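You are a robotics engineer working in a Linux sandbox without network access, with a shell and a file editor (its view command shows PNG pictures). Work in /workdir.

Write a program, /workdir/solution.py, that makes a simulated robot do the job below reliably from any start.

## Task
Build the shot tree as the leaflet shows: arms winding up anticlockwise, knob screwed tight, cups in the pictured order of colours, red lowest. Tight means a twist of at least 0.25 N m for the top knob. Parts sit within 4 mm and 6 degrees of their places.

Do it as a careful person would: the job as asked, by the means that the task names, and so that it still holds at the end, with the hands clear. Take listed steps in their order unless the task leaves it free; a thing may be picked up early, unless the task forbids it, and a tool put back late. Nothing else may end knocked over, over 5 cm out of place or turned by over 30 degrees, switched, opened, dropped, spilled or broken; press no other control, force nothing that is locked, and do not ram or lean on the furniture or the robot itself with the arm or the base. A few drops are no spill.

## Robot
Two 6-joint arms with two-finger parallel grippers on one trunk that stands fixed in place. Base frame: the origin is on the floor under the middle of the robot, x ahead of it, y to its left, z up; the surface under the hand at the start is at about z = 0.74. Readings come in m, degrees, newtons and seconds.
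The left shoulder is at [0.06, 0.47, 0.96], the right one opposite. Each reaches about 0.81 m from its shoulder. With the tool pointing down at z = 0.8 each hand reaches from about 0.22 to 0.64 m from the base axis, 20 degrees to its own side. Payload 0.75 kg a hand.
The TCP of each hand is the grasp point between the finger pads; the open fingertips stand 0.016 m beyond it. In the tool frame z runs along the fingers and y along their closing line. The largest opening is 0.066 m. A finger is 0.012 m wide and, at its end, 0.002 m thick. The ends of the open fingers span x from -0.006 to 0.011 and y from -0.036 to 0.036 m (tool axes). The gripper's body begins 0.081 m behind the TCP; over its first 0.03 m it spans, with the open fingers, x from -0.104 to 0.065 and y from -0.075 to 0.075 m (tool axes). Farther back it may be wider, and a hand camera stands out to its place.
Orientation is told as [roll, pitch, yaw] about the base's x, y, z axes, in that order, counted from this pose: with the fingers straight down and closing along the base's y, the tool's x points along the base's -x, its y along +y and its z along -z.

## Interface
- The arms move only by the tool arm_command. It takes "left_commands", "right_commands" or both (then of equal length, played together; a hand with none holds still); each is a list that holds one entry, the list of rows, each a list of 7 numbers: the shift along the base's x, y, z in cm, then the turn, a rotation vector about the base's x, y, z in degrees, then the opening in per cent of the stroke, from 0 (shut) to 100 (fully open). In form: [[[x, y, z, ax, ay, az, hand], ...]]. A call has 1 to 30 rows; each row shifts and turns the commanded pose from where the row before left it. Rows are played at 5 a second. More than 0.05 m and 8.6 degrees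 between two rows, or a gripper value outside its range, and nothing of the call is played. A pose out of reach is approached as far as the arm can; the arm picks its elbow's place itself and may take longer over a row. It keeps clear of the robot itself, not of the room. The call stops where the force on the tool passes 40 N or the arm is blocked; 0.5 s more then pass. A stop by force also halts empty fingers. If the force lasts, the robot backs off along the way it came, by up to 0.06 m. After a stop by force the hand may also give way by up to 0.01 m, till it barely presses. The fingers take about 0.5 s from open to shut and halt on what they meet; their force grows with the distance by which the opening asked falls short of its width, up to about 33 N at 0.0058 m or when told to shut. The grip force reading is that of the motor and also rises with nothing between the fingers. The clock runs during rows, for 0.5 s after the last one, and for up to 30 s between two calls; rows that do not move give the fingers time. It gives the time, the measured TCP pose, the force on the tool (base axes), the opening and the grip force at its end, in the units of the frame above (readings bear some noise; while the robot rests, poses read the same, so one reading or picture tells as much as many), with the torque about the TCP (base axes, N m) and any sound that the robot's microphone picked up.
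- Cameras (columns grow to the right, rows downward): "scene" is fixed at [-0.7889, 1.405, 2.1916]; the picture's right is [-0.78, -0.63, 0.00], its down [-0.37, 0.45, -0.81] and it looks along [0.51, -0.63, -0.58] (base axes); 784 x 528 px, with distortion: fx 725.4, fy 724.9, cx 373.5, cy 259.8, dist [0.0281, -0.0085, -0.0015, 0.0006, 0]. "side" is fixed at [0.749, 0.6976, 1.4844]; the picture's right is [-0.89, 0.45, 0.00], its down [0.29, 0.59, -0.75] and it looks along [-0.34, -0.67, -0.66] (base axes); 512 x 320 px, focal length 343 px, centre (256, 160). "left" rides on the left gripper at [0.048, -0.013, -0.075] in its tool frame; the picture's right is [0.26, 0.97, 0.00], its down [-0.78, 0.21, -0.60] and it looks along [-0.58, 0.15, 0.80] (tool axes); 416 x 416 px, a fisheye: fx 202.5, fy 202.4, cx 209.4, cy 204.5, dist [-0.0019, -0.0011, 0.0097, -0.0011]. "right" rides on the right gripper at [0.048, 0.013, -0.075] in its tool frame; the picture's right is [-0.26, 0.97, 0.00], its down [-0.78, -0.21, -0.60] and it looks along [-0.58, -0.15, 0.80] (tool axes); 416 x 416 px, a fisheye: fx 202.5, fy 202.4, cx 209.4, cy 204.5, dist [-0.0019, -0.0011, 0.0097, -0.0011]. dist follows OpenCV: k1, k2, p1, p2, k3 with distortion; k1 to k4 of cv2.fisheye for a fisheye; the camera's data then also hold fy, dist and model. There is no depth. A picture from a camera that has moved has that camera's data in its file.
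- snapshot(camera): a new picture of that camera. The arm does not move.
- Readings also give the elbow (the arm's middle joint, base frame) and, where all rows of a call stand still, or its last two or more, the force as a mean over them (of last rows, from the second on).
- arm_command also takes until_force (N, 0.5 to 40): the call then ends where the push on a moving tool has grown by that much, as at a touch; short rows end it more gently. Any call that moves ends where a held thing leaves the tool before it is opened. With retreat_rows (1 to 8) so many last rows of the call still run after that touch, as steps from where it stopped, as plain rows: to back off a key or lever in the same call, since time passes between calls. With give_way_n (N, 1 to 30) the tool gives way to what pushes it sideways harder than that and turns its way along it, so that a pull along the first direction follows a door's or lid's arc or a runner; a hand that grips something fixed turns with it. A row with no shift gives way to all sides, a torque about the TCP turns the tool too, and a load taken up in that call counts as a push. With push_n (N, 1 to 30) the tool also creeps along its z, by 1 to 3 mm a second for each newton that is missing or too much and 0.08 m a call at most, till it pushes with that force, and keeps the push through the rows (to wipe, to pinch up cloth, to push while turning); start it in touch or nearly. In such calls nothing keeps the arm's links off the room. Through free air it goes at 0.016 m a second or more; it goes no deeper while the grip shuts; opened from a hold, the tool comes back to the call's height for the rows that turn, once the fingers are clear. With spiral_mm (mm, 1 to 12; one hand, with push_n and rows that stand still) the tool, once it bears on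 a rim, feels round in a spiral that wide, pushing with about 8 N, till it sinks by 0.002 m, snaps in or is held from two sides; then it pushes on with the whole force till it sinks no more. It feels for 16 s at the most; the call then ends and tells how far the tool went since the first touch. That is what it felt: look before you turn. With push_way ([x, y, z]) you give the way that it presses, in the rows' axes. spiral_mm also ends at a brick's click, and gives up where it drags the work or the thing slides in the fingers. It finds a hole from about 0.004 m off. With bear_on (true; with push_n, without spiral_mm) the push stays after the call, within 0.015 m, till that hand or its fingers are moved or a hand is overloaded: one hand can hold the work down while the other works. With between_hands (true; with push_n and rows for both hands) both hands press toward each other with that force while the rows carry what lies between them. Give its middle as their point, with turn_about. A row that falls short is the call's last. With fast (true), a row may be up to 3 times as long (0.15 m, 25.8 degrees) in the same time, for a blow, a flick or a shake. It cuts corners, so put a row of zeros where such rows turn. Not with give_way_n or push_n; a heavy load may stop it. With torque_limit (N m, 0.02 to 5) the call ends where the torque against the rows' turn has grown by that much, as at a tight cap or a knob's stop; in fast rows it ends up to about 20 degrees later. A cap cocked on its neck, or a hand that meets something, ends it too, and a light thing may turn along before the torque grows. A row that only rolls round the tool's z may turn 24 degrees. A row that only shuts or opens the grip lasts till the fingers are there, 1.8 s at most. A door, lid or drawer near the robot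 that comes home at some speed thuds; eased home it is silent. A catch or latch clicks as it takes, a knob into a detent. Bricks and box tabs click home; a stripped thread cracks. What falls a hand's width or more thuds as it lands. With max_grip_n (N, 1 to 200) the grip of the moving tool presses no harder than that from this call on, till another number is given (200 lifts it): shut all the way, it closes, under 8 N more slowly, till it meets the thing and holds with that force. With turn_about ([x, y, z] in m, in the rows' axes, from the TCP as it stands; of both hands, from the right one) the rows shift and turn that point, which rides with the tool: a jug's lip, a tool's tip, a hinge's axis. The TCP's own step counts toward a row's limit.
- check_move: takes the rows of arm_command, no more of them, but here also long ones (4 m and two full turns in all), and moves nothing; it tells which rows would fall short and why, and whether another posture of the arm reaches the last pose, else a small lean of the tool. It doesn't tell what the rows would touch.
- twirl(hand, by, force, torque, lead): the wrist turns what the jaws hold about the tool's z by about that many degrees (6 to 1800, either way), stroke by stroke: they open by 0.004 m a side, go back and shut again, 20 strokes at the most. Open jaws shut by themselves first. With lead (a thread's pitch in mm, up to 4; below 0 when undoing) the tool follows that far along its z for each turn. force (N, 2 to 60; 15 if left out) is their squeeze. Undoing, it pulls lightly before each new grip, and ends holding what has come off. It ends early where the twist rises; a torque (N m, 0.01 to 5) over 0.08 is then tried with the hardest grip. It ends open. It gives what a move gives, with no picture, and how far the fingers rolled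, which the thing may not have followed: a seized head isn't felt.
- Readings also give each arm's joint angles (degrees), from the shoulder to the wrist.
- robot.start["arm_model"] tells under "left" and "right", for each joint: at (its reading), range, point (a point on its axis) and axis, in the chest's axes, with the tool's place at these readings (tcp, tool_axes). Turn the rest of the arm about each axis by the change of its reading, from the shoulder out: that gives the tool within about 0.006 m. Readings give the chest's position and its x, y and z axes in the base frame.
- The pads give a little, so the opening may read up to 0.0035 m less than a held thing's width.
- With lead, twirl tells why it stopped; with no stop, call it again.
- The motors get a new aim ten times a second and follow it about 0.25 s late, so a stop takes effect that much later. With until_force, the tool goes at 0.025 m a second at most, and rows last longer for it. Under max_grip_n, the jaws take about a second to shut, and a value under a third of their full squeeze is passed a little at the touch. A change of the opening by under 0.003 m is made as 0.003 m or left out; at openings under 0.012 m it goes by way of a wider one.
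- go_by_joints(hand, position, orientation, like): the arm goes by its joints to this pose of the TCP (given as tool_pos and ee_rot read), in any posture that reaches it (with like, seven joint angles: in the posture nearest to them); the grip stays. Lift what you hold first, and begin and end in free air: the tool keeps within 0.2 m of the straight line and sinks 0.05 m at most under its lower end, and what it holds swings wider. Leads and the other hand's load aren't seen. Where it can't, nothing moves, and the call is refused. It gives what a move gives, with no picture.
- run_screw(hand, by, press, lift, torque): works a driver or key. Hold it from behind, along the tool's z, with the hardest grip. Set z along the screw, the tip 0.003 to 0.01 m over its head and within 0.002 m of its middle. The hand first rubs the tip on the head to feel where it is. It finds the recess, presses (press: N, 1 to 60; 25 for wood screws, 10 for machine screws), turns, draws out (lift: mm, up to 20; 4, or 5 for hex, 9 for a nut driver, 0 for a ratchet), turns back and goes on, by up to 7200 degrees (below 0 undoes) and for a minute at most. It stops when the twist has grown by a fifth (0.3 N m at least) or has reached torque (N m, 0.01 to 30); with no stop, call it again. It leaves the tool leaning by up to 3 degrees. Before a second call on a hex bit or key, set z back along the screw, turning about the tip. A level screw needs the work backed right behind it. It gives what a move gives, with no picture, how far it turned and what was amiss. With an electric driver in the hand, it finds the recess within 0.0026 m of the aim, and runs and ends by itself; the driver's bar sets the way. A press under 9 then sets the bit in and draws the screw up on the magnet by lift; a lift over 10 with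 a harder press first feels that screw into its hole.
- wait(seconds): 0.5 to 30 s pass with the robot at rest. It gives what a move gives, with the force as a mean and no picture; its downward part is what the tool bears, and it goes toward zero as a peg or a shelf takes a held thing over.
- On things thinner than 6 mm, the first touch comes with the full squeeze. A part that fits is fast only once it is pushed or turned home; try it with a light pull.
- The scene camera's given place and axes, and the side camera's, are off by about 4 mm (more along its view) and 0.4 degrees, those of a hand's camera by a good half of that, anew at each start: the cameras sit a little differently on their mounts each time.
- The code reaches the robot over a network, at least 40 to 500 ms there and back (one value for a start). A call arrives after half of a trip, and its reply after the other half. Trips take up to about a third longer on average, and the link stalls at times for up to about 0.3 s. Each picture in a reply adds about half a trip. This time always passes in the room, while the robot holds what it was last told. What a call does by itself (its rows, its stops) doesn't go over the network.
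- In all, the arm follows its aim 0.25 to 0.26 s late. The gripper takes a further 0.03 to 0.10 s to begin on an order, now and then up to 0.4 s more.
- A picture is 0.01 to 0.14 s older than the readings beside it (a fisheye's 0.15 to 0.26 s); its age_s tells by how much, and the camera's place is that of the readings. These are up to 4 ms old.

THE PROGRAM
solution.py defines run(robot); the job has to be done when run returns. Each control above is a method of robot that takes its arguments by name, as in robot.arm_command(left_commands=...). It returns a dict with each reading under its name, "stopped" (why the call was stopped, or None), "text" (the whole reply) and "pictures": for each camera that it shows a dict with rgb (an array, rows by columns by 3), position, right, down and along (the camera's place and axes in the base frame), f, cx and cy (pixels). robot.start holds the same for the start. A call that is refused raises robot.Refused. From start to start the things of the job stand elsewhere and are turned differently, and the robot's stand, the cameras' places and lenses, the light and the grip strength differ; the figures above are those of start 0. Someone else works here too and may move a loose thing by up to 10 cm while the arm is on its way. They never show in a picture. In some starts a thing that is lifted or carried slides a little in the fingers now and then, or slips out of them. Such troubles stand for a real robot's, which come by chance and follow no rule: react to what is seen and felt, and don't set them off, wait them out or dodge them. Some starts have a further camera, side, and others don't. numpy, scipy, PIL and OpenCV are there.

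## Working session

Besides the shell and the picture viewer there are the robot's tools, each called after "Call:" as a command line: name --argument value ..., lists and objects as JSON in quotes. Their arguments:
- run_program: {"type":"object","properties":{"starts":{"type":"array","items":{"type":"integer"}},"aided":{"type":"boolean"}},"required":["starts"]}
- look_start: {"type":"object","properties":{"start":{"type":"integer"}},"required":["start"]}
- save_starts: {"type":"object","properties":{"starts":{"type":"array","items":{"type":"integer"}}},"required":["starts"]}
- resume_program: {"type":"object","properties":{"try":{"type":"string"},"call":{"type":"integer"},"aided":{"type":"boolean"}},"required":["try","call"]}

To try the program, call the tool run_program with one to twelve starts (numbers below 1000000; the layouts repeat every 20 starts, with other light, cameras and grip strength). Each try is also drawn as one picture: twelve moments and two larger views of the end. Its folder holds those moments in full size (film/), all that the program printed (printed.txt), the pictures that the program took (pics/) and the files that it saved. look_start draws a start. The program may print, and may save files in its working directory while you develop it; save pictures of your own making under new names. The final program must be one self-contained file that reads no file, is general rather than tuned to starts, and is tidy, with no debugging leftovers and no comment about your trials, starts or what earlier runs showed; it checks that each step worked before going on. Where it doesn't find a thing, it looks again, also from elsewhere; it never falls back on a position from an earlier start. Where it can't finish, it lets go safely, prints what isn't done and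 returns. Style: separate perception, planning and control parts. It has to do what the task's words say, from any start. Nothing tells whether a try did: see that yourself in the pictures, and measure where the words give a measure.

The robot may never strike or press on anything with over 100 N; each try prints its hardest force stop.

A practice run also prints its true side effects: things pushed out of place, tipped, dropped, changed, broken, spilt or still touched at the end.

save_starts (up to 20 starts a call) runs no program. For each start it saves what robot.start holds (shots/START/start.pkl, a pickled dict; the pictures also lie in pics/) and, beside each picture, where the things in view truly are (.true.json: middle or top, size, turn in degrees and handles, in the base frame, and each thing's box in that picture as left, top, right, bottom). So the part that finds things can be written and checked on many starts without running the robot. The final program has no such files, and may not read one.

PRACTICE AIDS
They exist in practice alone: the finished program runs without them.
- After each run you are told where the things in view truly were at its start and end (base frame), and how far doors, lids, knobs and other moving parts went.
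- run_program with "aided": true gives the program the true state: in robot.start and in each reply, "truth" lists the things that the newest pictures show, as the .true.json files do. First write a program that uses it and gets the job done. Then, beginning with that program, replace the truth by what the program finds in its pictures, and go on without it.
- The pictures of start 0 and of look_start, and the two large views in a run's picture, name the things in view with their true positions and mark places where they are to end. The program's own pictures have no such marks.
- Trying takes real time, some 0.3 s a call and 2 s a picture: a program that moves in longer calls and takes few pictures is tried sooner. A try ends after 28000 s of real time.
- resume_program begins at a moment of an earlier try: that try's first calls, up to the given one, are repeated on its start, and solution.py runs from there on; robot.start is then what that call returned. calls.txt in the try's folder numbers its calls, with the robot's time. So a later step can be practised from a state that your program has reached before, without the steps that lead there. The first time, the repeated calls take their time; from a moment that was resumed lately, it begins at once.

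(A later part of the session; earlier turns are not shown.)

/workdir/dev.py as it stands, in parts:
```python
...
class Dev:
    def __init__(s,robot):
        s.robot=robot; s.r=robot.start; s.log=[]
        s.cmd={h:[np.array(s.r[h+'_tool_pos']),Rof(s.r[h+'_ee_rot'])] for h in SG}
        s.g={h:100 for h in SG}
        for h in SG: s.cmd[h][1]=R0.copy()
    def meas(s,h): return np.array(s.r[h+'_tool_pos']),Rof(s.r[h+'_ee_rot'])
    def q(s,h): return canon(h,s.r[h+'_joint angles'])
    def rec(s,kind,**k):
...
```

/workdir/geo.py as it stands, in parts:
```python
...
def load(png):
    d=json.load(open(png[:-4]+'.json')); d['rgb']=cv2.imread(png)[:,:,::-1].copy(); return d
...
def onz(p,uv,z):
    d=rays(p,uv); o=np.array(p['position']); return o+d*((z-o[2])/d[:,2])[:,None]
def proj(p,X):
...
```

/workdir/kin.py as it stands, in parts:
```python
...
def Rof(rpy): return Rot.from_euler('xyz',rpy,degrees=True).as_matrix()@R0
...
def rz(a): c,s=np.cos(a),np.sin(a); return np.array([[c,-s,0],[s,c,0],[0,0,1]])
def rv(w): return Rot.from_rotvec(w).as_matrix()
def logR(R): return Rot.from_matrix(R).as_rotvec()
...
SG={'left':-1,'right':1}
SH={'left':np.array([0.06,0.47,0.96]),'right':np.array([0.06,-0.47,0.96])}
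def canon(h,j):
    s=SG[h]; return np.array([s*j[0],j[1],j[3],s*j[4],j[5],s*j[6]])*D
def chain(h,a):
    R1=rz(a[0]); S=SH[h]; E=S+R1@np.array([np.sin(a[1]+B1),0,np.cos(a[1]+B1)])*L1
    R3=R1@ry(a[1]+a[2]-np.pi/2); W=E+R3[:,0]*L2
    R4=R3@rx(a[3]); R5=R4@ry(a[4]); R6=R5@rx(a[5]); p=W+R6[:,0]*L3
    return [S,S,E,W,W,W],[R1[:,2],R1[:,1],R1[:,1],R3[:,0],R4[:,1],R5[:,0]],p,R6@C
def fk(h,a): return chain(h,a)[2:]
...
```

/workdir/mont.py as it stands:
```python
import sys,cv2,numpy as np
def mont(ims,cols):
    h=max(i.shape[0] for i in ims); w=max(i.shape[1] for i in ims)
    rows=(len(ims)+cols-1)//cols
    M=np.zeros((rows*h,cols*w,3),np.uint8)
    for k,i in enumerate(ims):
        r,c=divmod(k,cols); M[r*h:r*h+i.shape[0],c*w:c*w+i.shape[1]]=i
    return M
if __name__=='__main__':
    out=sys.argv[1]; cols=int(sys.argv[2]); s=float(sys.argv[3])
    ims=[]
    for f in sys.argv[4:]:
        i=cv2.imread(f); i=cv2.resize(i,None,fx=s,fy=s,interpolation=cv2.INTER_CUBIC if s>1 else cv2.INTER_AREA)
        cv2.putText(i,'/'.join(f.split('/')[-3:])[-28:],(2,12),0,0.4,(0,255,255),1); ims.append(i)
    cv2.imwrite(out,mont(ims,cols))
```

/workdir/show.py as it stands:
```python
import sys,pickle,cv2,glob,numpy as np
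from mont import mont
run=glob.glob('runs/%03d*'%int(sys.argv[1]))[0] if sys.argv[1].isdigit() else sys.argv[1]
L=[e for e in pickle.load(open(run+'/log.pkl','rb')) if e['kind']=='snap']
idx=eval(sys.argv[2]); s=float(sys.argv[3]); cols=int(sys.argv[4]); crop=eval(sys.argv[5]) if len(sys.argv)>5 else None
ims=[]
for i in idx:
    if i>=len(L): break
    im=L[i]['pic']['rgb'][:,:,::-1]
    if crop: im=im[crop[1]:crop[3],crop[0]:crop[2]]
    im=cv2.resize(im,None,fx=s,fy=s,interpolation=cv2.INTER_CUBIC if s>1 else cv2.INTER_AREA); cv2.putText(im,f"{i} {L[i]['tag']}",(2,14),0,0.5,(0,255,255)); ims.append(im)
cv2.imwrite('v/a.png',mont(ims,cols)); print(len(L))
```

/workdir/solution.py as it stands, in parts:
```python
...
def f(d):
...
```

View /workdir/v/a.png

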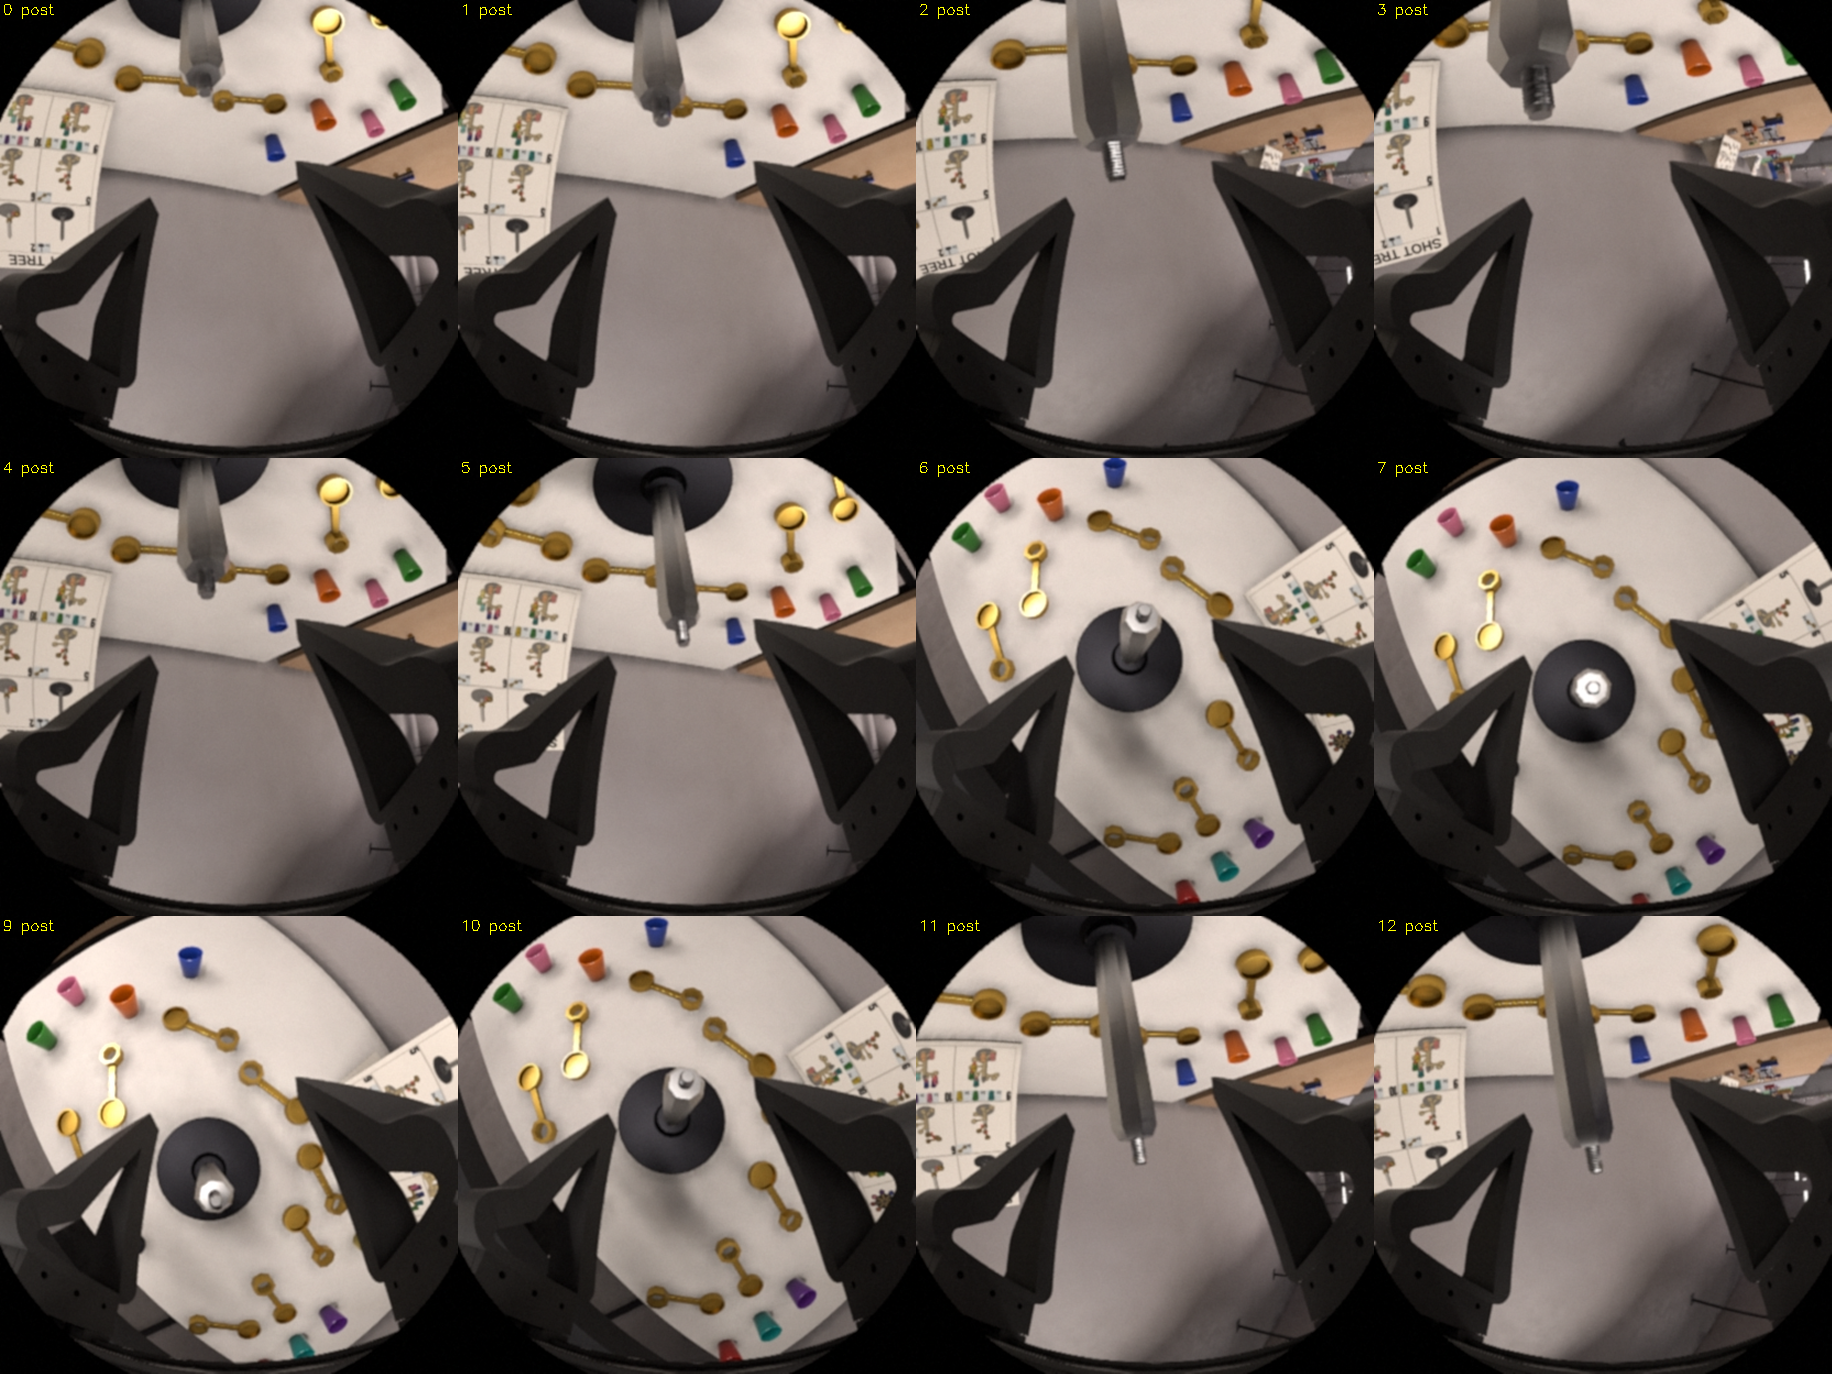

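```bash
cd /workdir; python3 show.py 5 "range(13,27)" 1.3 5 "(70,0,350,280)"; cp v/a.png v/b.png;  python3 show.py 5 "[3,7,9]" 2.6 3 "(100,0,320,290)"
```

```text
27
27
```

View /workdir/v/b.png

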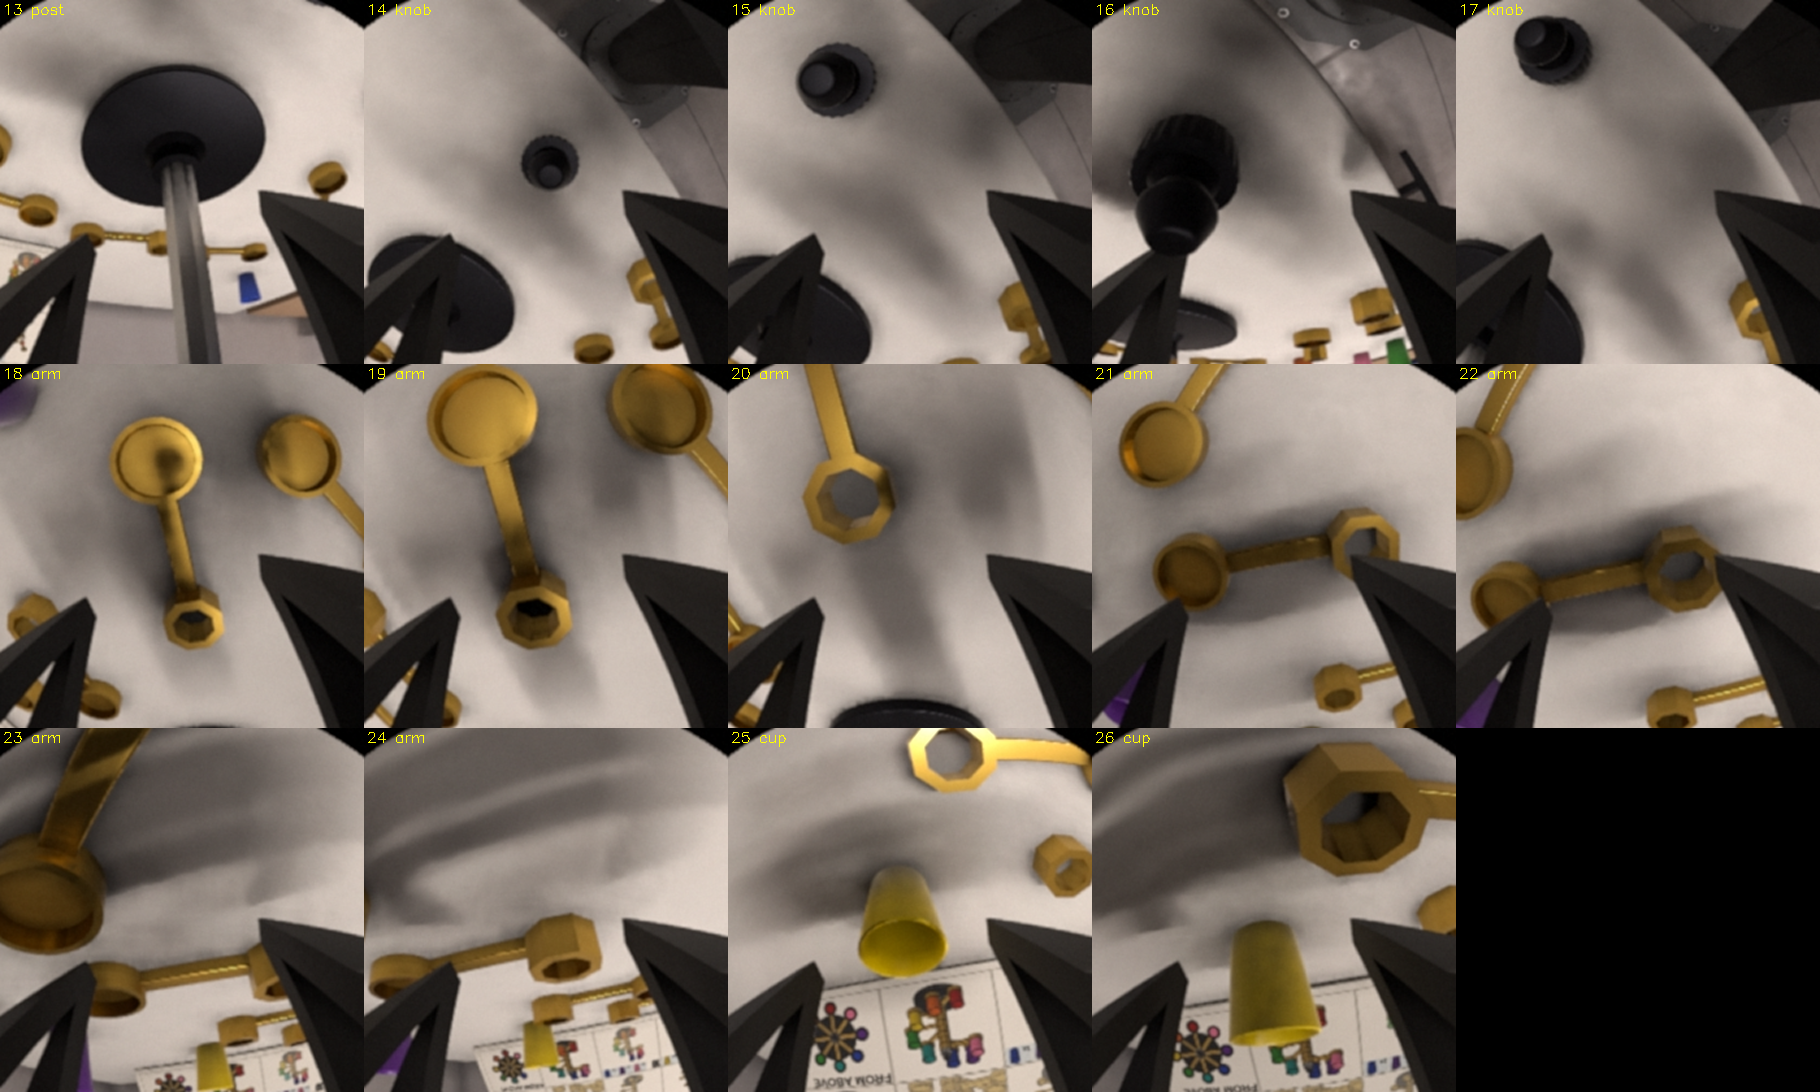

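View /workdir/v/a.png

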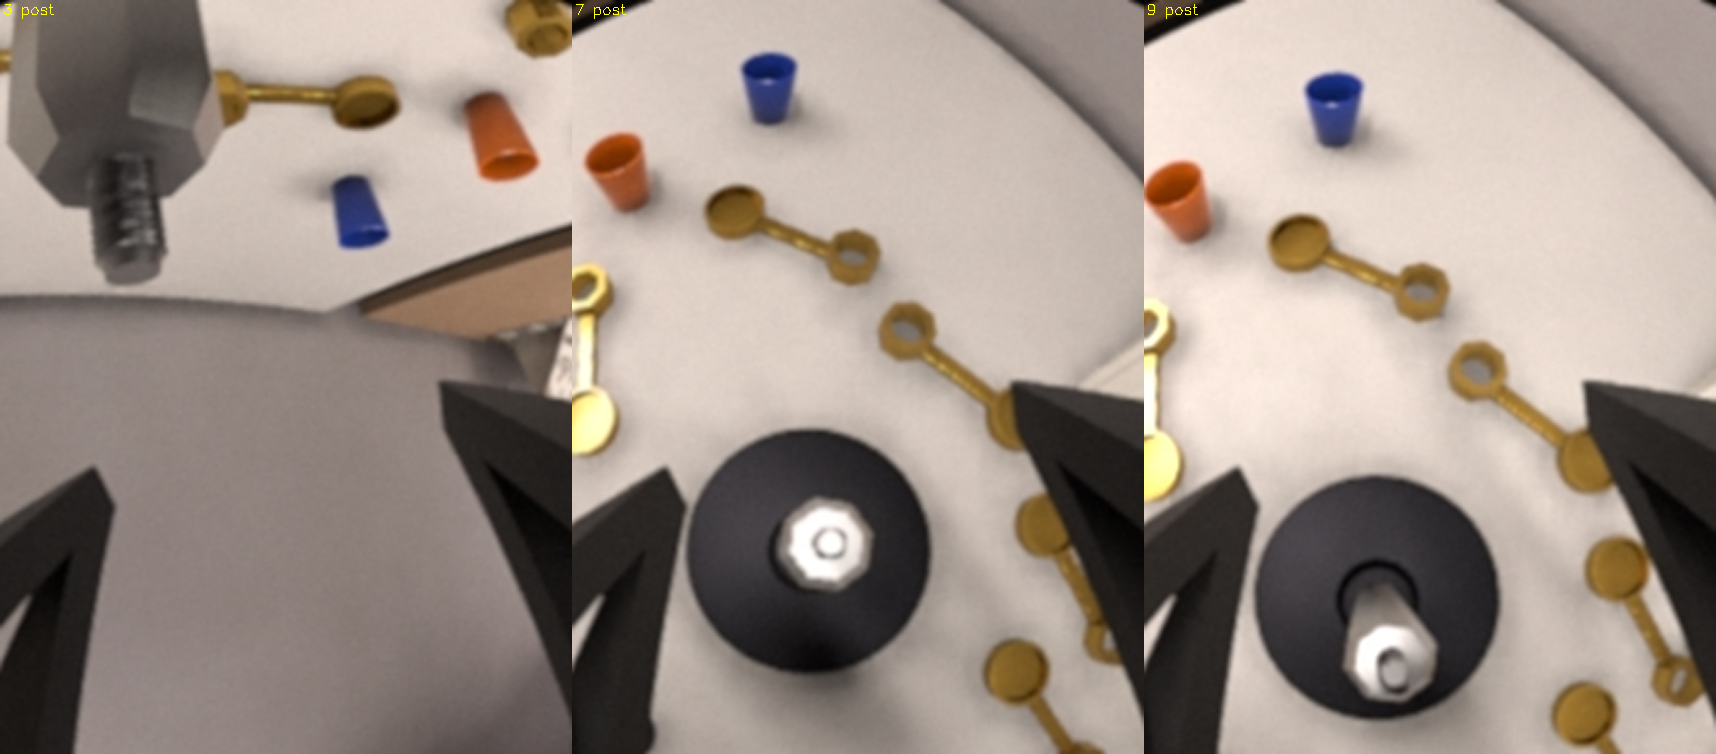

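```bash
cd /workdir; cat > vis.py <<'E'
import numpy as np, cv2
from kin import *
from scipy.ndimage import map_coordinates
class Cam:
    def __init__(s,p):
        s.rgb=p['rgb']; s.f=np.array([p['f'],p.get('fy',p['f'])]); s.c=np.array([p['cx'],p['cy']]); s.fish=p.get('model')=='fisheye'
        s.k=np.array(p.get('dist',np.zeros(5)),float)
        u,_,v=np.linalg.svd(np.array([p['right'],p['down'],p['along']],float).T); s.R=u@v; s.t=np.array(p['position'],float)
        s.img=s.rgb.astype(np.float32)
    def pc(s,c):
        if s.fish:
            r=np.hypot(c[:,0],c[:,1])+1e-12; t=np.arctan2(r,c[:,2]); k=s.k; t2=t*t
            return s.c+s.f*c[:,:2]*(t*(1+t2*(k[0]+t2*(k[1]+t2*(k[2]+t2*k[3]))))/r)[:,None]
        x,y=c[:,0]/c[:,2],c[:,1]/c[:,2]; r=x*x+y*y; k=s.k; g=1+r*(k[0]+r*(k[1]+r*k[4]))
        return s.c+s.f*np.c_[x*g+2*k[2]*x*y+k[3]*(r+2*x*x),y*g+k[2]*(r+2*y*y)+2*k[3]*x*y]
    def proj(s,X): return s.pc((np.reshape(X,(-1,3))-s.t)@s.R)
    def rays(s,uv):
        n=(np.reshape(uv,(-1,2))-s.c)/s.f
        if s.fish:
            td=np.hypot(*n.T)+1e-12; t=td; k=s.k
            for _ in range(6): t2=t*t; t=td/(1+t2*(k[0]+t2*(k[1]+t2*(k[2]+t2*k[3]))))
            d=np.c_[n*(np.sin(t)/td)[:,None],np.cos(t)]
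        else:
            n=cv2.undistortPoints(n.reshape(-1,1,2),np.eye(3),s.k)[:,0]; d=np.c_[n,np.ones(len(n))]; d/=np.linalg.norm(d,axis=1)[:,None]
        return d@s.R.T
    def onz(s,uv,z):
        d=s.rays(uv); return s.t+d*((z-s.t[2])/d[:,2])[:,None]
def ngon(n,r,z,x=0,ph=0):
    a=(np.arange(n)+ph)*2*np.pi/n; return np.c_[x+r*np.cos(a),r*np.sin(a),np.full(n,z)]
def octa(af,z): return ngon(8,af/np.cos(np.pi/8),z,ph=0.5)
def box(x0,x1,w,z0,z1): return np.array([[x,y,z] for x in (x0,x1) for y in (-w,w) for z in (z0,z1)])
def lathe(*rz,x=0,n=32): return np.vstack([ngon(n,r,z,x) for r,z in rz])
def outline(pieces,eye,step,holes=()):
    """samples on the outer outline: (piece, i, j, w), with outward normals"""
    V=np.vstack(list(pieces)+[h for H in holes for h in H]); ax=V.mean(0)-eye; dist=np.linalg.norm(ax)
    dirs=V-eye; dirs/=np.linalg.norm(dirs,axis=1)[:,None]; ax=dirs.mean(0); ax/=np.linalg.norm(ax)
    e1=np.cross(ax,[0.3,0.5,0.8]); e1/=np.linalg.norm(e1); B=np.array([e1,np.cross(ax,e1),ax])
    def flat(X): c=(X-eye)@B.T; return c[:,:2]/np.maximum(c[:,2:],1e-4)
    U=flat(V); off=0; hulls=[]
    for P in list(pieces)+[h for H in holes for h in H]:
        hulls.append(off+cv2.convexHull((U[off:off+len(P)]*1000).astype(np.float32),returnPoints=False)[:,0]); off+=len(P)
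    def depth(u,H):
        a=U[H]; e=np.roll(a,-1,0)-a; n=np.c_[e[:,1],-e[:,0]]; n/=np.linalg.norm(n,axis=1)[:,None]+1e-12
        return (np.einsum('ij,ij->i',a,n)[None]-u@n.T).min(1)
    I=[];J=[];W=[];S=[];Pc=[]
    for k,H in enumerate(hulls):
        H2=np.roll(H,-1); l=np.arccos(np.clip((dirs[H]*dirs[H2]).sum(1),-1,1)); cum=np.r_[0,np.cumsum(l)]
        t=np.arange(step/2,cum[-1],step); e=np.searchsorted(cum,t)-1; w=(t-cum[e])/l[e]
        u=flat(V[H[e]]*(1-w)[:,None]+V[H2[e]]*w[:,None]); keep=np.ones(len(u),bool)
        if k<len(pieces):
            for m in range(len(pieces)):
                if m!=k: keep&=depth(u,hulls[m])<-0.5*step
        else:
            o=len(pieces)+((k-len(pieces))^1); keep&=depth(u,hulls[o])>0.5*step
        I+=[H[e][keep]];J+=[H2[e][keep]];W+=[w[keep]];S+=[np.full(keep.sum(),1 if k<len(pieces) else -1)];Pc+=[np.full(keep.sum(),k)]
    I,J,W,S,Pc=map(np.concatenate,(I,J,W,S,Pc))
    X=V[I]*(1-W)[:,None]+V[J]*W[:,None]; N=np.cross(V[J]-V[I],X-eye); N*=(S/np.linalg.norm(N,axis=1))[:,None]
    return dict(X=X,N=N,I=I,J=J,W=W,piece=Pc)
def allv(sh): return np.vstack(list(sh[0])+[h for H in sh[1] for h in H])
def edges(cam,feat,uv,n,rng,ok=None):
    """feat falls from inside to outside"""
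    t=np.arange(-rng-1,rng+1.01,0.5); P=uv[:,None]+n[:,None]*t[None,:,None]; tang=np.c_[-n[:,1],n[:,0]]
    prof=sum(cv2.remap(feat,(P+tang[:,None]*o).astype(np.float32),None,cv2.INTER_LINEAR) for o in (-0.7,0.7))/2
    g=(prof[:,:-4]+prof[:,1:-3]-prof[:,3:-1]-prof[:,4:])/3; tt=t[2:-2]
    if g.ndim==3: g=np.linalg.norm(g,axis=2)
    k=np.argmax(g*np.exp(-0.5*(tt/rng)**2*0.7),1); r=np.arange(len(k))
    for _ in range(2):
        k=np.clip(k,1,len(tt)-2); k=k+np.argmax(np.c_[g[r,k-1],g[r,k],g[r,k+1]],1)-1
    good=(k>0)&(k<len(tt)-1); k=np.clip(k,1,len(tt)-2); a,b,c=g[r,k-1],g[r,k],g[r,k+1]
    d=tt[k]+0.5*np.clip(0.5*(a-c)/np.minimum(a-2*b+c,-1e-6),-1,1)
    if ok is not None:
        q=np.round(uv+n*d[:,None]).astype(int); ins=(q>=0).all(1)&(q[:,0]<ok.shape[1])&(q[:,1]<ok.shape[0]); good&=ins; good[ins]&=ok[q[ins,1],q[ins,0]]
    return d,np.where(good,b,0)
GEO=dict(ao=0.018,ai=0.0115,ah=0.021,L=0.098,dr=0.023,dz0=0.0,dz1=0.013,bw=0.005,bz0=0.003,bz1=0.011,c0=0.0165,c1=0.0225,ch=0.056,
         br=0.078,bh=0.01,pa=0.011,pz=0.195,pa2=0.0085,pz2=0.2,sr=0.003,sz=0.212,kr=0.017,kh=0.014,k2=0.0115,kz2=0.024,k3=0.005,kz3=0.038)
def arm_shape(g=GEO): return [np.vstack([octa(g['ao'],0),octa(g['ao'],g['ah'])]),box(g['ao'],g['L']-g['dr']+0.001,g['bw'],g['bz0'],g['bz1']),lathe((g['dr'],g['dz0']),(g['dr'],g['dz1']),x=g['L'])],[(octa(g['ai'],0),octa(g['ai'],g['ah']))]
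def cup_shape(g=GEO): return [lathe((g['c0'],0),(g['c1'],g['ch']))],[]
def tree_shape(g=GEO): return [lathe((g['br'],0),(g['br'],g['bh']),n=64),np.vstack([octa(g['pa'],g['bh']),octa(g['pa'],g['pz']),octa(g['pa2'],g['pz2'])]),lathe((g['sr'],g['pz2']),(g['sr'],g['sz']),n=16)],[]
def knob_shape(g=GEO): return [lathe((g['kr'],0),(g['kr'],g['kh'])),lathe((g['k2']*0.6,g['kh']),(g['k2'],g['kz2']),(g['k3'],g['kz3']))],[]
def samples(cam,shape,R,t,px=3):
    o=outline(shape[0],R.T@(cam.t-t),px/cam.f[0],shape[1]); X=o['X']@R.T+t; uv=cam.proj(X); n=cam.proj(X+o['N']@R.T*1e-4)-uv
    o.update(uv=uv,n=n/np.linalg.norm(n,axis=1)[:,None],Xw=X); return o
def chroma(cam):
    im=cam.img; v=im.mean(2); sel=v>np.percentile(v,75); w=np.median(im[sel],0); cam.white=w; x=im/w; m=x.mean(2,keepdims=True)
    return np.linalg.norm(x-m,axis=2).astype(np.float32),x
def draw(cam,pts,s=2,img=None,col=(0,255,0)):
    if img is None: img=cv2.resize(cam.rgb[:,:,::-1],None,fx=s,fy=s,interpolation=cv2.INTER_CUBIC)
    for p in pts:
        if np.abs(p).max()<3000: cv2.circle(img,(int(round((p[0]+.5)*s-.5)),int(round((p[1]+.5)*s-.5))),0 if s<3 else 1,col,-1)
    return img
E
cat > pnp.py <<'E'
import pickle,sys,json,glob
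from vis import *
from mont import mont
np.set_printoptions(precision=2,suppress=True,linewidth=200)
def truth(s):
    T={}
    for c in ['scene','side','left','right']:
        for t in json.load(open(f'shots/{s}/pics/000_{c}.true.json'))['things']: T[tuple(t['centre'])]=t
    O=[]
    for t in T.values():
        R=rz(t['yaw']*D); c=np.array(t['centre'][:2]+[0.74])
        O.append(('arm',R,c-R[:,0]*(0.0695-0.018)) if 'arm' in t['name'] else ('cup',np.eye(3),c))
    return O
def fingermask(L,h):
    m=np.percentile(np.array([e['pic']['rgb'].max(2) for e in L if e['cam']==h]),90,axis=0)
    return cv2.erode((m>75).astype(np.uint8),np.ones((7,7)))>0
def pnp(cam,O,ok):
    ch,x=chroma(cam); SHP={'arm':arm_shape(),'cup':cup_shape()}
    pts=np.vstack([(np.array([[x,0,0.01] for x in (-0.014,0.014,0.035,0.055,0.085,0.098,0.11)]) if k=='arm' else np.array([[0,0,z] for z in (0.01,0.03,0.05)]))@R.T+t for k,R,t in O])
    bl=cv2.GaussianBlur(np.minimum(ch,0.3),(0,0),2)*ok; best=(-1,)
    for a in np.arange(-8,8.1,0.7):
        for b in np.arange(-8,8.1,0.7):
            for c in (-3,0,3):
                R=cam.R@rv(np.array([a,b,c])*D); uv=cam.pc((pts-cam.t)@R); sc=map_coordinates(bl,uv.T[::-1],order=1).sum()
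                if sc>best[0]: best=(sc,R)
    cam.R=best[1]; feat=np.dstack([x-x.mean(2,keepdims=True),0.3*x.mean(2)]).astype(np.float32)
    for rng in (8,6,4,3,2,2):
        S=[samples(cam,SHP[k],R,t) for k,R,t in O if np.arccos((t-cam.t)@cam.R[:,2]/np.linalg.norm(t-cam.t))<1.2]
        X,uv,n=[np.vstack([s[k] for s in S]) for k in ('Xw','uv','n')]
        d,st=edges(cam,ch if rng>4 else feat,uv,n,rng,ok); g=st>0.03; X,n,m=X[g],n[g],(uv+n*d[:,None])[g]
        for it in range(5):
            def res(x): return ((cam.pc((X-cam.t-x[:3])@(rv(x[3:6])@cam.R))-m)*n).sum(1)
            r=res(np.zeros(6)); J=np.array([(res(e*1e-5)-r)/1e-5 for e in np.eye(6)]).T; w=1/(1+(r/(rng/4))**2)
            H=J.T@(J*w[:,None])+np.diag([1e3]*3+[10]*3); x=-np.linalg.solve(H,J.T@(w*r)); cam.t=cam.t+x[:3]; cam.R=rv(x[3:])@cam.R
    return uv,np.median(np.abs(r)),len(r),np.linalg.inv(H)
if __name__=='__main__':
  for run in sys.argv[1:]:
    L=[e for e in pickle.load(open(run+'/log.pkl','rb')) if e['kind']=='snap']; O=truth(int(run.split('start')[1])%20); out=[]; ims=[]
    FM={h:fingermask(L,h) for h in SG if any(e['cam']==h for e in L)}
    for i,e in enumerate(L):
        h=e['cam']
        if h not in SG: continue
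        cam=Cam(e['pic']); Rr,tr=cam.R.copy(),cam.t.copy()
        try: uv,med,n,Cov=pnp(cam,O,FM[h])
        except Exception as ex: print(i,ex); continue
        p,R=np.array(e['r'][h+'_tool_pos']),Rof(e['r'][h+'_ee_rot']); dR=cam.R@Rr.T; pt=cam.t+dR@(p-tr)
        out.append(dict(i=i,h=h,q=canon(h,e['r'][h+'_joint angles']),p=p,Rt=R,Rr=Rr,tr=tr,R=cam.R,t=cam.t,med=med,n=n,cov=Cov))
        if i%4==0: print(i,h,'rot',logR(dR)/D,'tcp',(pt-p)*1000,'med %.2f'%med,n,'sd',np.sqrt(np.diag(Cov))[:3]*1000)
        ims.append(draw(cam,uv))
    pickle.dump(out,open(run+'/pnp.pkl','wb')); cv2.imwrite('v/a.png',mont(ims[:8:4],2))
E
time python3 pnp.py runs/003_start5 runs/003_start0 runs/005_start0
```

```text
0 right rot [-3.02  1.06 -1.5 ] tcp [ 3.67 -3.69 -4.17] med 0.35 325 sd [0.98 0.93 0.48]
4 right rot [-2.45  2.42 -1.47] tcp [-0.54 -0.13 -3.72] med 0.35 392 sd [0.71 0.54 0.24]
8 right rot [-2.4   2.64 -1.14] tcp [ 2.07 -4.2  -4.14] med 0.37 428 sd [0.63 0.53 0.28]
12 right rot [-1.    3.43 -0.6 ] tcp [ 2.3   4.13 -7.86] med 0.33 281 sd [1.02 0.49 0.48]
16 right rot [-1.45  2.73 -1.4 ] tcp [  2.77  -6.95 -10.43] med 0.36 407 sd [1.17 0.75 0.4 ]
20 right rot [-2.51  2.51 -0.31] tcp [-1.47 -6.21 -8.37] med 0.36 371 sd [1.07 0.71 0.38]
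24 right rot [-2.58  2.4  -0.57] tcp [ 2.05 -2.96 -4.53] med 0.36 394 sd [0.45 0.62 0.55]
28 left rot [ 4.37 -4.32 -6.19] tcp [ 2.43 -1.27  1.18] med 0.35 314 sd [0.69 0.82 0.61]
32 left rot [ 5.5  -3.08 -6.58] tcp [-0.59 -1.03  0.62] med 0.42 304 sd [0.64 0.52 0.51]
36 left rot [ 5.26 -2.71 -6.98] tcp [-1.03 -1.5   1.27] med 0.37 284 sd [0.62 0.49 0.43]
40 left rot [ 6.66 -3.48 -6.43] tcp [-3.25 -7.4   0.61] med 0.37 300 sd [0.64 0.45 0.52]
44 left rot [ 5.24 -5.17 -5.3 ] tcp [-2.94 -9.96  1.96] med 0.45 435 sd [1.31 0.59 0.43]
48 left rot [ 4.75 -5.06 -5.35] tcp [-4.22 -5.16 -6.21] med 0.45 351 sd [1.21 0.74 0.37]
52 left rot [ 3.82 -3.65 -8.18] tcp [ 2.9  -2.23 -1.21] med 0.40 258 sd [0.47 0.69 0.71]
0 right rot [-0.82 -2.3   2.46] tcp [ 1.33  8.1  -3.64] med 0.48 413 sd [0.79 0.79 0.47]
4 right rot [-1.35 -2.13  2.28] tcp [-3.16  4.69 -3.92] med 0.42 316 sd [0.81 0.64 0.33]
8 right rot [-1.41 -1.59  3.53] tcp [ 3.17  0.27 -4.58] med 0.39 400 sd [0.7  0.7  0.23]
12 right rot [-1.34 -2.28  1.97] tcp [-0.55  5.41 -2.01] med 0.49 284 sd [0.77 0.51 0.65]
16 right rot [-0.86 -2.16  1.67] tcp [-3.23  2.3  -2.98] med 0.43 438 sd [1.19 0.83 0.47]
20 right rot [-1.1  -2.7   2.32] tcp [-0.62  0.05 -6.73] med 0.51 479 sd [1.09 0.73 0.33]
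24 right rot [-0.42 -1.97  3.7 ] tcp [ 0.45  5.2  -4.39] med 0.48 470 sd [0.39 0.5  0.35]
28 left rot [-3.74  1.24  1.19] tcp [-8.31 -3.89  0.6 ] med 0.48 350 sd [1.   0.89 0.79]
32 left rot [-3.98 -0.58  1.69] tcp [-4.63 -0.76  0.07] med 0.28 311 sd [0.49 0.61 0.29]
36 left rot [-3.52 -0.41  1.33] tcp [-2.04 -4.23 -0.79] med 0.45 258 sd [1.1  1.19 0.33]
40 left rot [-3.58 -0.81  3.03] tcp [1.35 3.52 4.33] med 0.39 312 sd [0.79 0.41 0.78]
44 left rot [-3.91  1.14  1.56] tcp [0.04 0.44 4.6 ] med 0.43 392 sd [1.38 0.85 0.5 ]
48 left rot [-4.23  0.9   1.11] tcp [ 3.77 -2.56  9.39] med 0.49 481 sd [1.22 0.7  0.43]
52 left rot [-3.63  0.18  2.08] tcp [-4.17 -3.47 -1.01] med 0.51 279 sd [0.53 0.88 0.63]
0 right rot [-0.76 -3.03  1.97] tcp [-4.25  7.38  1.81] med 0.44 244 sd [2.13 1.12 1.37]
4 right rot [-0.74 -3.11  2.14] tcp [-4.39  7.86  1.01] med 0.50 239 sd [1.85 0.97 1.26]
12 right rot [-0.93 -3.21  2.32] tcp [-6.75  9.81  3.27] med 0.47 259 sd [1.34 0.76 0.97]
16 right rot [ 0.11 -2.19  3.39] tcp [-6.57 10.12 -2.1 ] med 0.39 213 sd [0.76 1.32 0.87]
20 right rot [-0.2  -1.65  3.27] tcp [-2.95  5.38 -5.58] med 0.46 403 sd [0.18 0.14 0.2 ]
24 right rot [-0.26 -0.21  3.78] tcp [-1.48 10.05 -2.06] med 0.26 220 sd [0.34 0.36 0.41]
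real	0m19.493s
user	0m19.250s
sys	0m0.336s
```

```bash
cd /workdir; cat > an4.py <<'E'
import pickle,sys
from kin import *
from scipy.optimize import least_squares
np.set_printoptions(precision=2,suppress=True,linewidth=200)
def grav(h,q,m=(0.5,1,0.06,-0.005)):
    P,A,p,R=chain(h,q); t=np.zeros(6)
    for j in range(6):
        v=m[0]*(P[2]-P[j])*(j<2)+m[1]*(P[3]-P[j])*(j<3)+m[2]*R[:,2]+m[3]*R[:,0]
        t[j]=-np.cross(A[j],v)[2]
    return t
for runs in (['003_start0'],['003_start5']):
  for h in SG:
    E=[e for r in runs for e in pickle.load(open(f'runs/{r}/pnp.pkl','rb')) if e['h']==h and e['med']<0.6]
    T=np.array([grav(h,e['q']) for e in E])
    for mode in ('off','off+cam','off+cam+sag','all','all+base'):
        def res(x,full=False):
            out=[]
            for e,t in zip(E,T):
                p0,R0_=fk(h,e['q']); dq=x[:6]+x[12:18]*t+x[18:24]*np.tanh(t/0.01)
                p,R=fk(h,e['q']+dq*D); Rb=rv(x[27:30]*D); p=SH[h]+Rb@(p-SH[h])+x[24:27]*1e-3; R=Rb@R
                ct=R0_.T@(e['tr']-p0)+x[6:9]*1e-3; cR=rv(x[9:12]*D)@R0_.T@e['Rr']
                r=np.r_[p+R@ct-e['t'],logR(R@cR@e['R'].T)]
                out.append(r*np.r_[[1e3]*3,[1/D]*3] if full else np.linalg.cholesky(np.linalg.inv(e['cov']+np.diag([0.0005]*3+[0.1*D]*3)**2)).T@r)
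            if full: return np.array(out)
            pr=np.r_[[5]*6,[2]*3,[0.3]*3,[3,3,3,10,10,10],[1]*6,[3]*3,[0.5]*3]; n={'off':6,'off+cam':12,'off+cam+sag':18,'all':24,'all+base':30}[mode]; pr[n:]=1e-4
            return np.r_[np.ravel(out),x/pr]
        s=least_squares(res,np.zeros(30)); x=s.x
        print(runs,h,mode,'cost %.0f'%s.cost,'rms',np.sqrt((res(x,1)**2).mean(0)))
        if mode in('off+cam','all+base'): print('    off',x[:6],'cam',x[6:12],'\n    sag',x[12:18],'bl',x[18:24],'base',x[24:])
E
python3 an4.py
```

```text
['003_start0'] left off cost 461 rms [1.89 1.93 1.33 0.3  0.33 0.37]
['003_start0'] left off+cam cost 409 rms [1.96 1.79 1.27 0.3  0.32 0.35]
    off [ 1.22 -1.03  1.51 -4.1  -2.06  1.05] cam [ 1.09 -0.28  0.11 -0.2  -0.02  0.02] 
    sag [ 0.  0.  0. -0. -0. -0.] bl [ 0. -0.  0.  0. -0. -0.] base [-0.  0.  0.  0. -0.  0.]
['003_start0'] left off+cam+sag cost 377 rms [1.8  1.83 1.16 0.3  0.32 0.34]
['003_start0'] left all cost 367 rms [1.84 1.83 1.16 0.31 0.32 0.34]
['003_start0'] left all+base cost 302 rms [1.47 1.44 1.06 0.29 0.25 0.34]
    off [ 1.28  1.19 -0.57 -4.17 -1.82  1.13] cam [ 1.2  -0.58  1.01 -0.23  0.01  0.  ] 
    sag [ -0.    -0.55   2.22 -12.34  -5.94  -1.47] bl [-0.    0.05 -0.02  0.21  0.05 -1.46] base [-6.49  3.02  1.82 -0.33 -0.8   0.01]
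['003_start0'] right off cost 935 rms [3.09 3.2  1.08 0.35 0.44 0.39]
['003_start0'] right off+cam cost 435 rms [1.69 1.9  0.82 0.26 0.29 0.39]
    off [ 0.87 -0.48  1.02 -1.69 -1.65 -1.22] cam [-2.35  3.21  2.82  0.16 -0.22 -0.04] 
    sag [-0.  0.  0.  0. -0.  0.] bl [-0. -0.  0.  0. -0.  0.] base [-0.  0. -0. -0. -0.  0.]
['003_start0'] right off+cam+sag cost 421 rms [1.55 1.96 0.81 0.27 0.31 0.39]
['003_start0'] right all cost 419 rms [1.56 1.96 0.8  0.27 0.3  0.38]
['003_start0'] right all+base cost 337 rms [1.31 1.56 0.81 0.23 0.24 0.37]
    off [ 0.55  0.32 -0.55 -1.61 -1.2  -1.52] cam [-1.96  3.03  2.22  0.17 -0.18 -0.07] 
    sag [-0.   -0.36  1.14 14.79 -0.05  0.08] bl [-0.    0.01 -0.02 -0.3  -0.13  0.1 ] base [-5.98 -0.3  -1.35 -0.23  0.02  0.01]
['003_start5'] left off cost 3572 rms [12.37  4.93  4.51  1.64  3.3   2.03]
['003_start5'] left off+cam cost 3472 rms [12.29  4.83  4.61  1.59  3.29  2.  ]
    off [-2.37  0.13  0.09  5.68 -0.74  2.34] cam [ 0.35  0.04 -2.16 -0.31 -0.1  -0.03] 
    sag [ 0.  0.  0. -0. -0.  0.] bl [ 0.  0.  0. -0.  0.  0.] base [-0. -0.  0.  0. -0. -0.]
['003_start5'] left off+cam+sag cost 3462 rms [12.26  4.84  4.7   1.59  3.29  1.99]
['003_start5'] left all cost 3394 rms [12.31  4.86  4.59  1.55  3.33  1.97]
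['003_start5'] left all+base cost 3140 rms [12.02  4.63  4.8   1.46  3.22  1.92]
    off [-1.46 -3.09  0.94  5.36 -0.71  3.24] cam [ 0.51  0.76 -2.19 -0.29 -0.08 -0.01] 
    sag [  0.     1.12  -1.27  24.62 -11.46   3.08] bl [ 0.   -0.12  0.04 -0.7   0.44  3.1 ] base [-1.4  -7.79 -2.56  1.48  1.57 -0.01]
['003_start5'] right off cost 580 rms [1.99 3.17 1.91 0.31 0.25 0.18]
['003_start5'] right off+cam cost 350 rms [1.87 2.15 1.43 0.24 0.33 0.21]
    off [ 0.01  1.35 -1.85 -1.13  3.39  1.84] cam [-2.15  1.93  3.94  0.16  0.    0.  ] 
    sag [ 0. -0. -0. -0.  0. -0.] bl [-0.  0. -0. -0.  0. -0.] base [ 0. -0. -0.  0.  0.  0.]
['003_start5'] right off+cam+sag cost 237 rms [1.77 2.21 0.78 0.25 0.33 0.19]
['003_start5'] right all cost 235 rms [1.76 2.21 0.77 0.24 0.32 0.18]
['003_start5'] right all+base cost 100 rms [1.17 0.86 0.78 0.13 0.23 0.17]
    off [ 0.41 -0.13 -0.02 -1.15  3.02  2.23] cam [-1.87  2.13  1.22  0.14 -0.1  -0.04] 
    sag [-0.   -0.67 -0.4   2.56 -5.37 -0.31] bl [ 0.   -0.01 -0.   -0.12 -0.02 -0.32] base [ 8.76  1.05 -2.43 -0.3   0.65  0.  ]
```

```bash
cd /workdir; cat > geomfit.py <<'E'
import pickle,sys
from pnp import *
from scipy.optimize import least_squares
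import scipy.sparse as sp
L=[e for e in pickle.load(open('runs/005_start0/log.pkl','rb')) if e['kind']=='snap']
L3=[e for e in pickle.load(open('runs/003_start0/log.pkl','rb')) if e['kind']=='snap']
ok=fingermask(L+L3,'right'); O=truth(0)
P=pickle.load(open('runs/003_start0/pnp.pkl','rb'))
def pred(e):
    h='right'; q=canon(h,e['r'][h+'_joint angles']); c=Cam(e['pic']); p0,R0_=fk(h,q); p,R=fk(h,q+np.array([0.87,-0.48,1.02,-1.69,-1.65,-1.22])*D)
    c.t=p+R@(R0_.T@(c.t-p0)+np.array([-2.35,3.21,2.82])*1e-3); c.R=R@R0_.T@c.R; return c
cams=[pred(e) for e in L if e['cam']=='right']+[pred(e) for e in L3[:28:2]]
pri=[(c.t.copy(),c.R.copy()) for c in cams]
objs=[[k,np.array([t[0],t[1],np.arctan2(R[1,0],R[0,0])])] for k,R,t in O]+[['tree',np.array([0.473,-0.008,0.0])],['knob',np.array([0.303,-0.035,0])]]
o0=np.array([o[1] for o in objs]); SF={'arm':arm_shape,'cup':cup_shape,'tree':tree_shape,'knob':knob_shape}
g=dict(GEO); keys=list(g); g0=np.array([g[k] for k in keys]); bias=np.zeros(4); KI={k:i for i,k in enumerate(SF)}
for c in cams:
    ch,x=chroma(c); c.ch=ch; c.feat=np.dstack([x-x.mean(2,keepdims=True),0.3*x.mean(2)]).astype(np.float32); c.lum=(x*0.3).astype(np.float32)
for rng in (8,8,6,5,4,4,3,3,2,2,2,2):
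    rows=[];R_=[];W=[];nc=len(cams)*6;no=len(objs)*3;N=nc+no+len(keys)+4
    H=np.zeros((N,N)); b=np.zeros(N); allr=[]
    shp={k:f(g) for k,f in SF.items()}; dV={k:[allv(f({**g,kk:g[kk]+1e-5}))-allv(shp[k]) for kk in keys] for k,f in SF.items()}
    for ci,c in enumerate(cams):
        c.pts=[]
        for oi,(k,o) in enumerate(objs):
            t=np.r_[o[:2],0.74]; R=rz(o[2])
            if k!='tree' and np.arccos((t-c.t)@c.R[:,2]/np.linalg.norm(t-c.t))>1.25: continue
            s=samples(c,shp[k],R,t,2.5); c.pts.append(s['uv'])
            d,st=edges(c,c.lum if k in('tree','knob') else c.feat,s['uv'],s['n'],rng,ok); gd=st>(0.02 if k=='tree' else 0.03)
            if gd.sum()<5: continue
            X,n,uv=s['Xw'][gd],s['n'][gd],s['uv'][gd]; r=bias[KI[k]]-d[gd]
            G=np.array([((c.proj(X+e*1e-6)-uv)*n).sum(1)/1e-6 for e in np.eye(3)]).T
            J=np.c_[-G,-np.cross(X-c.t,G),G[:,:2],np.cross(X-t,G)[:,2]]; Go=G@R
            Jg=np.array([((v[s['I'][gd]]*(1-s['W'][gd])[:,None]+v[s['J'][gd]]*s['W'][gd][:,None])*Go).sum(1)/1e-5 for v in dV[k]]).T
            J=np.c_[J,Jg,np.ones(len(r))]; idx=np.r_[ci*6+np.arange(6),nc+oi*3+np.arange(3),nc+no+np.arange(len(keys)),N-4+KI[k]]
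            w=1/(1+(r/(rng/5))**2)/0.5**2; H[np.ix_(idx,idx)]+=J.T@(J*w[:,None]); b[idx]+=J.T@(w*r); allr.append(r)
    cur=np.r_[np.concatenate([np.r_[c.t-p[0],logR(c.R@p[1].T)] for c,p in zip(cams,pri)]),(np.array([o[1] for o in objs])-o0).ravel(),np.array([g[k] for k in keys])-g0,bias]
    sg=np.r_[np.tile([0.003]*3+[0.5*D]*3,len(cams)),np.tile([0.0004,0.0004,0.4*D],16),[0.02,0.02,1]*2,[0.00005 if k in('ah','ch') else 0.003 for k in keys],[0.3]*4]
    x=-np.linalg.solve(H+np.diag(1/sg**2),b+cur/sg**2)
    for ci,c in enumerate(cams): c.t=c.t+x[ci*6:ci*6+3]; c.R=rv(x[ci*6+3:ci*6+6])@c.R
    for oi,o in enumerate(objs): o[1]=o[1]+x[nc+oi*3:nc+oi*3+3]
    for i,k in enumerate(keys): g[k]+=x[nc+no+i]
    bias+=x[-4:]; print(rng,np.median(np.abs(np.concatenate(allr))))
print({k:round(float(v*1000),2) for k,v in g.items()},bias,objs[-2][1]*[1000,1000,1/D],objs[-1][1]*1000)
pickle.dump((g,objs,[(c.t,c.R) for c in cams]),open('geom.pkl','wb'))
cv2.imwrite('v/a.png',mont([draw(cams[i],np.vstack(cams[i].pts),2.4)[:650,200:800] for i in (3,12,15,18,23,25)],3))
E
time python3 geomfit.py
```

```text
8 1.149757668375969
8 0.2971999370611384
6 0.18931067852733463
5 0.16777662734059728
4 0.15739109075205227
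4 0.15279236152712383
3 0.14943919249613835
3 0.14624236261109758
2 0.14332621281730817
2 0.13940632290112076
2 0.13727250442656858
2 0.13690950945105826
{'ao': 18.16, 'ai': 11.76, 'ah': 20.9, 'L': 97.91, 'dr': 23.07, 'dz0': -0.15, 'dz1': 13.54, 'bw': 5.79, 'bz0': -0.01, 'bz1': 7.8, 'c0': 17.02, 'c1': 22.4, 'ch': 56.0, 'br': 77.75, 'bh': 11.76, 'pa': 12.26, 'pz': 194.28, 'pa2': 9.01, 'pz2': 200.87, 'sr': 2.99, 'sz': 214.58, 'kr': 18.2, 'kh': 12.25, 'k2': 12.94, 'kz2': 24.53, 'k3': 6.96, 'kz3': 36.66} [-0.56 -0.56 -0.45 -0.45] [464.99  -9.98  -0.58] [293.58 -35.26 721.21]
real	0m8.146s
user	0m7.984s
sys	0m0.348s
```

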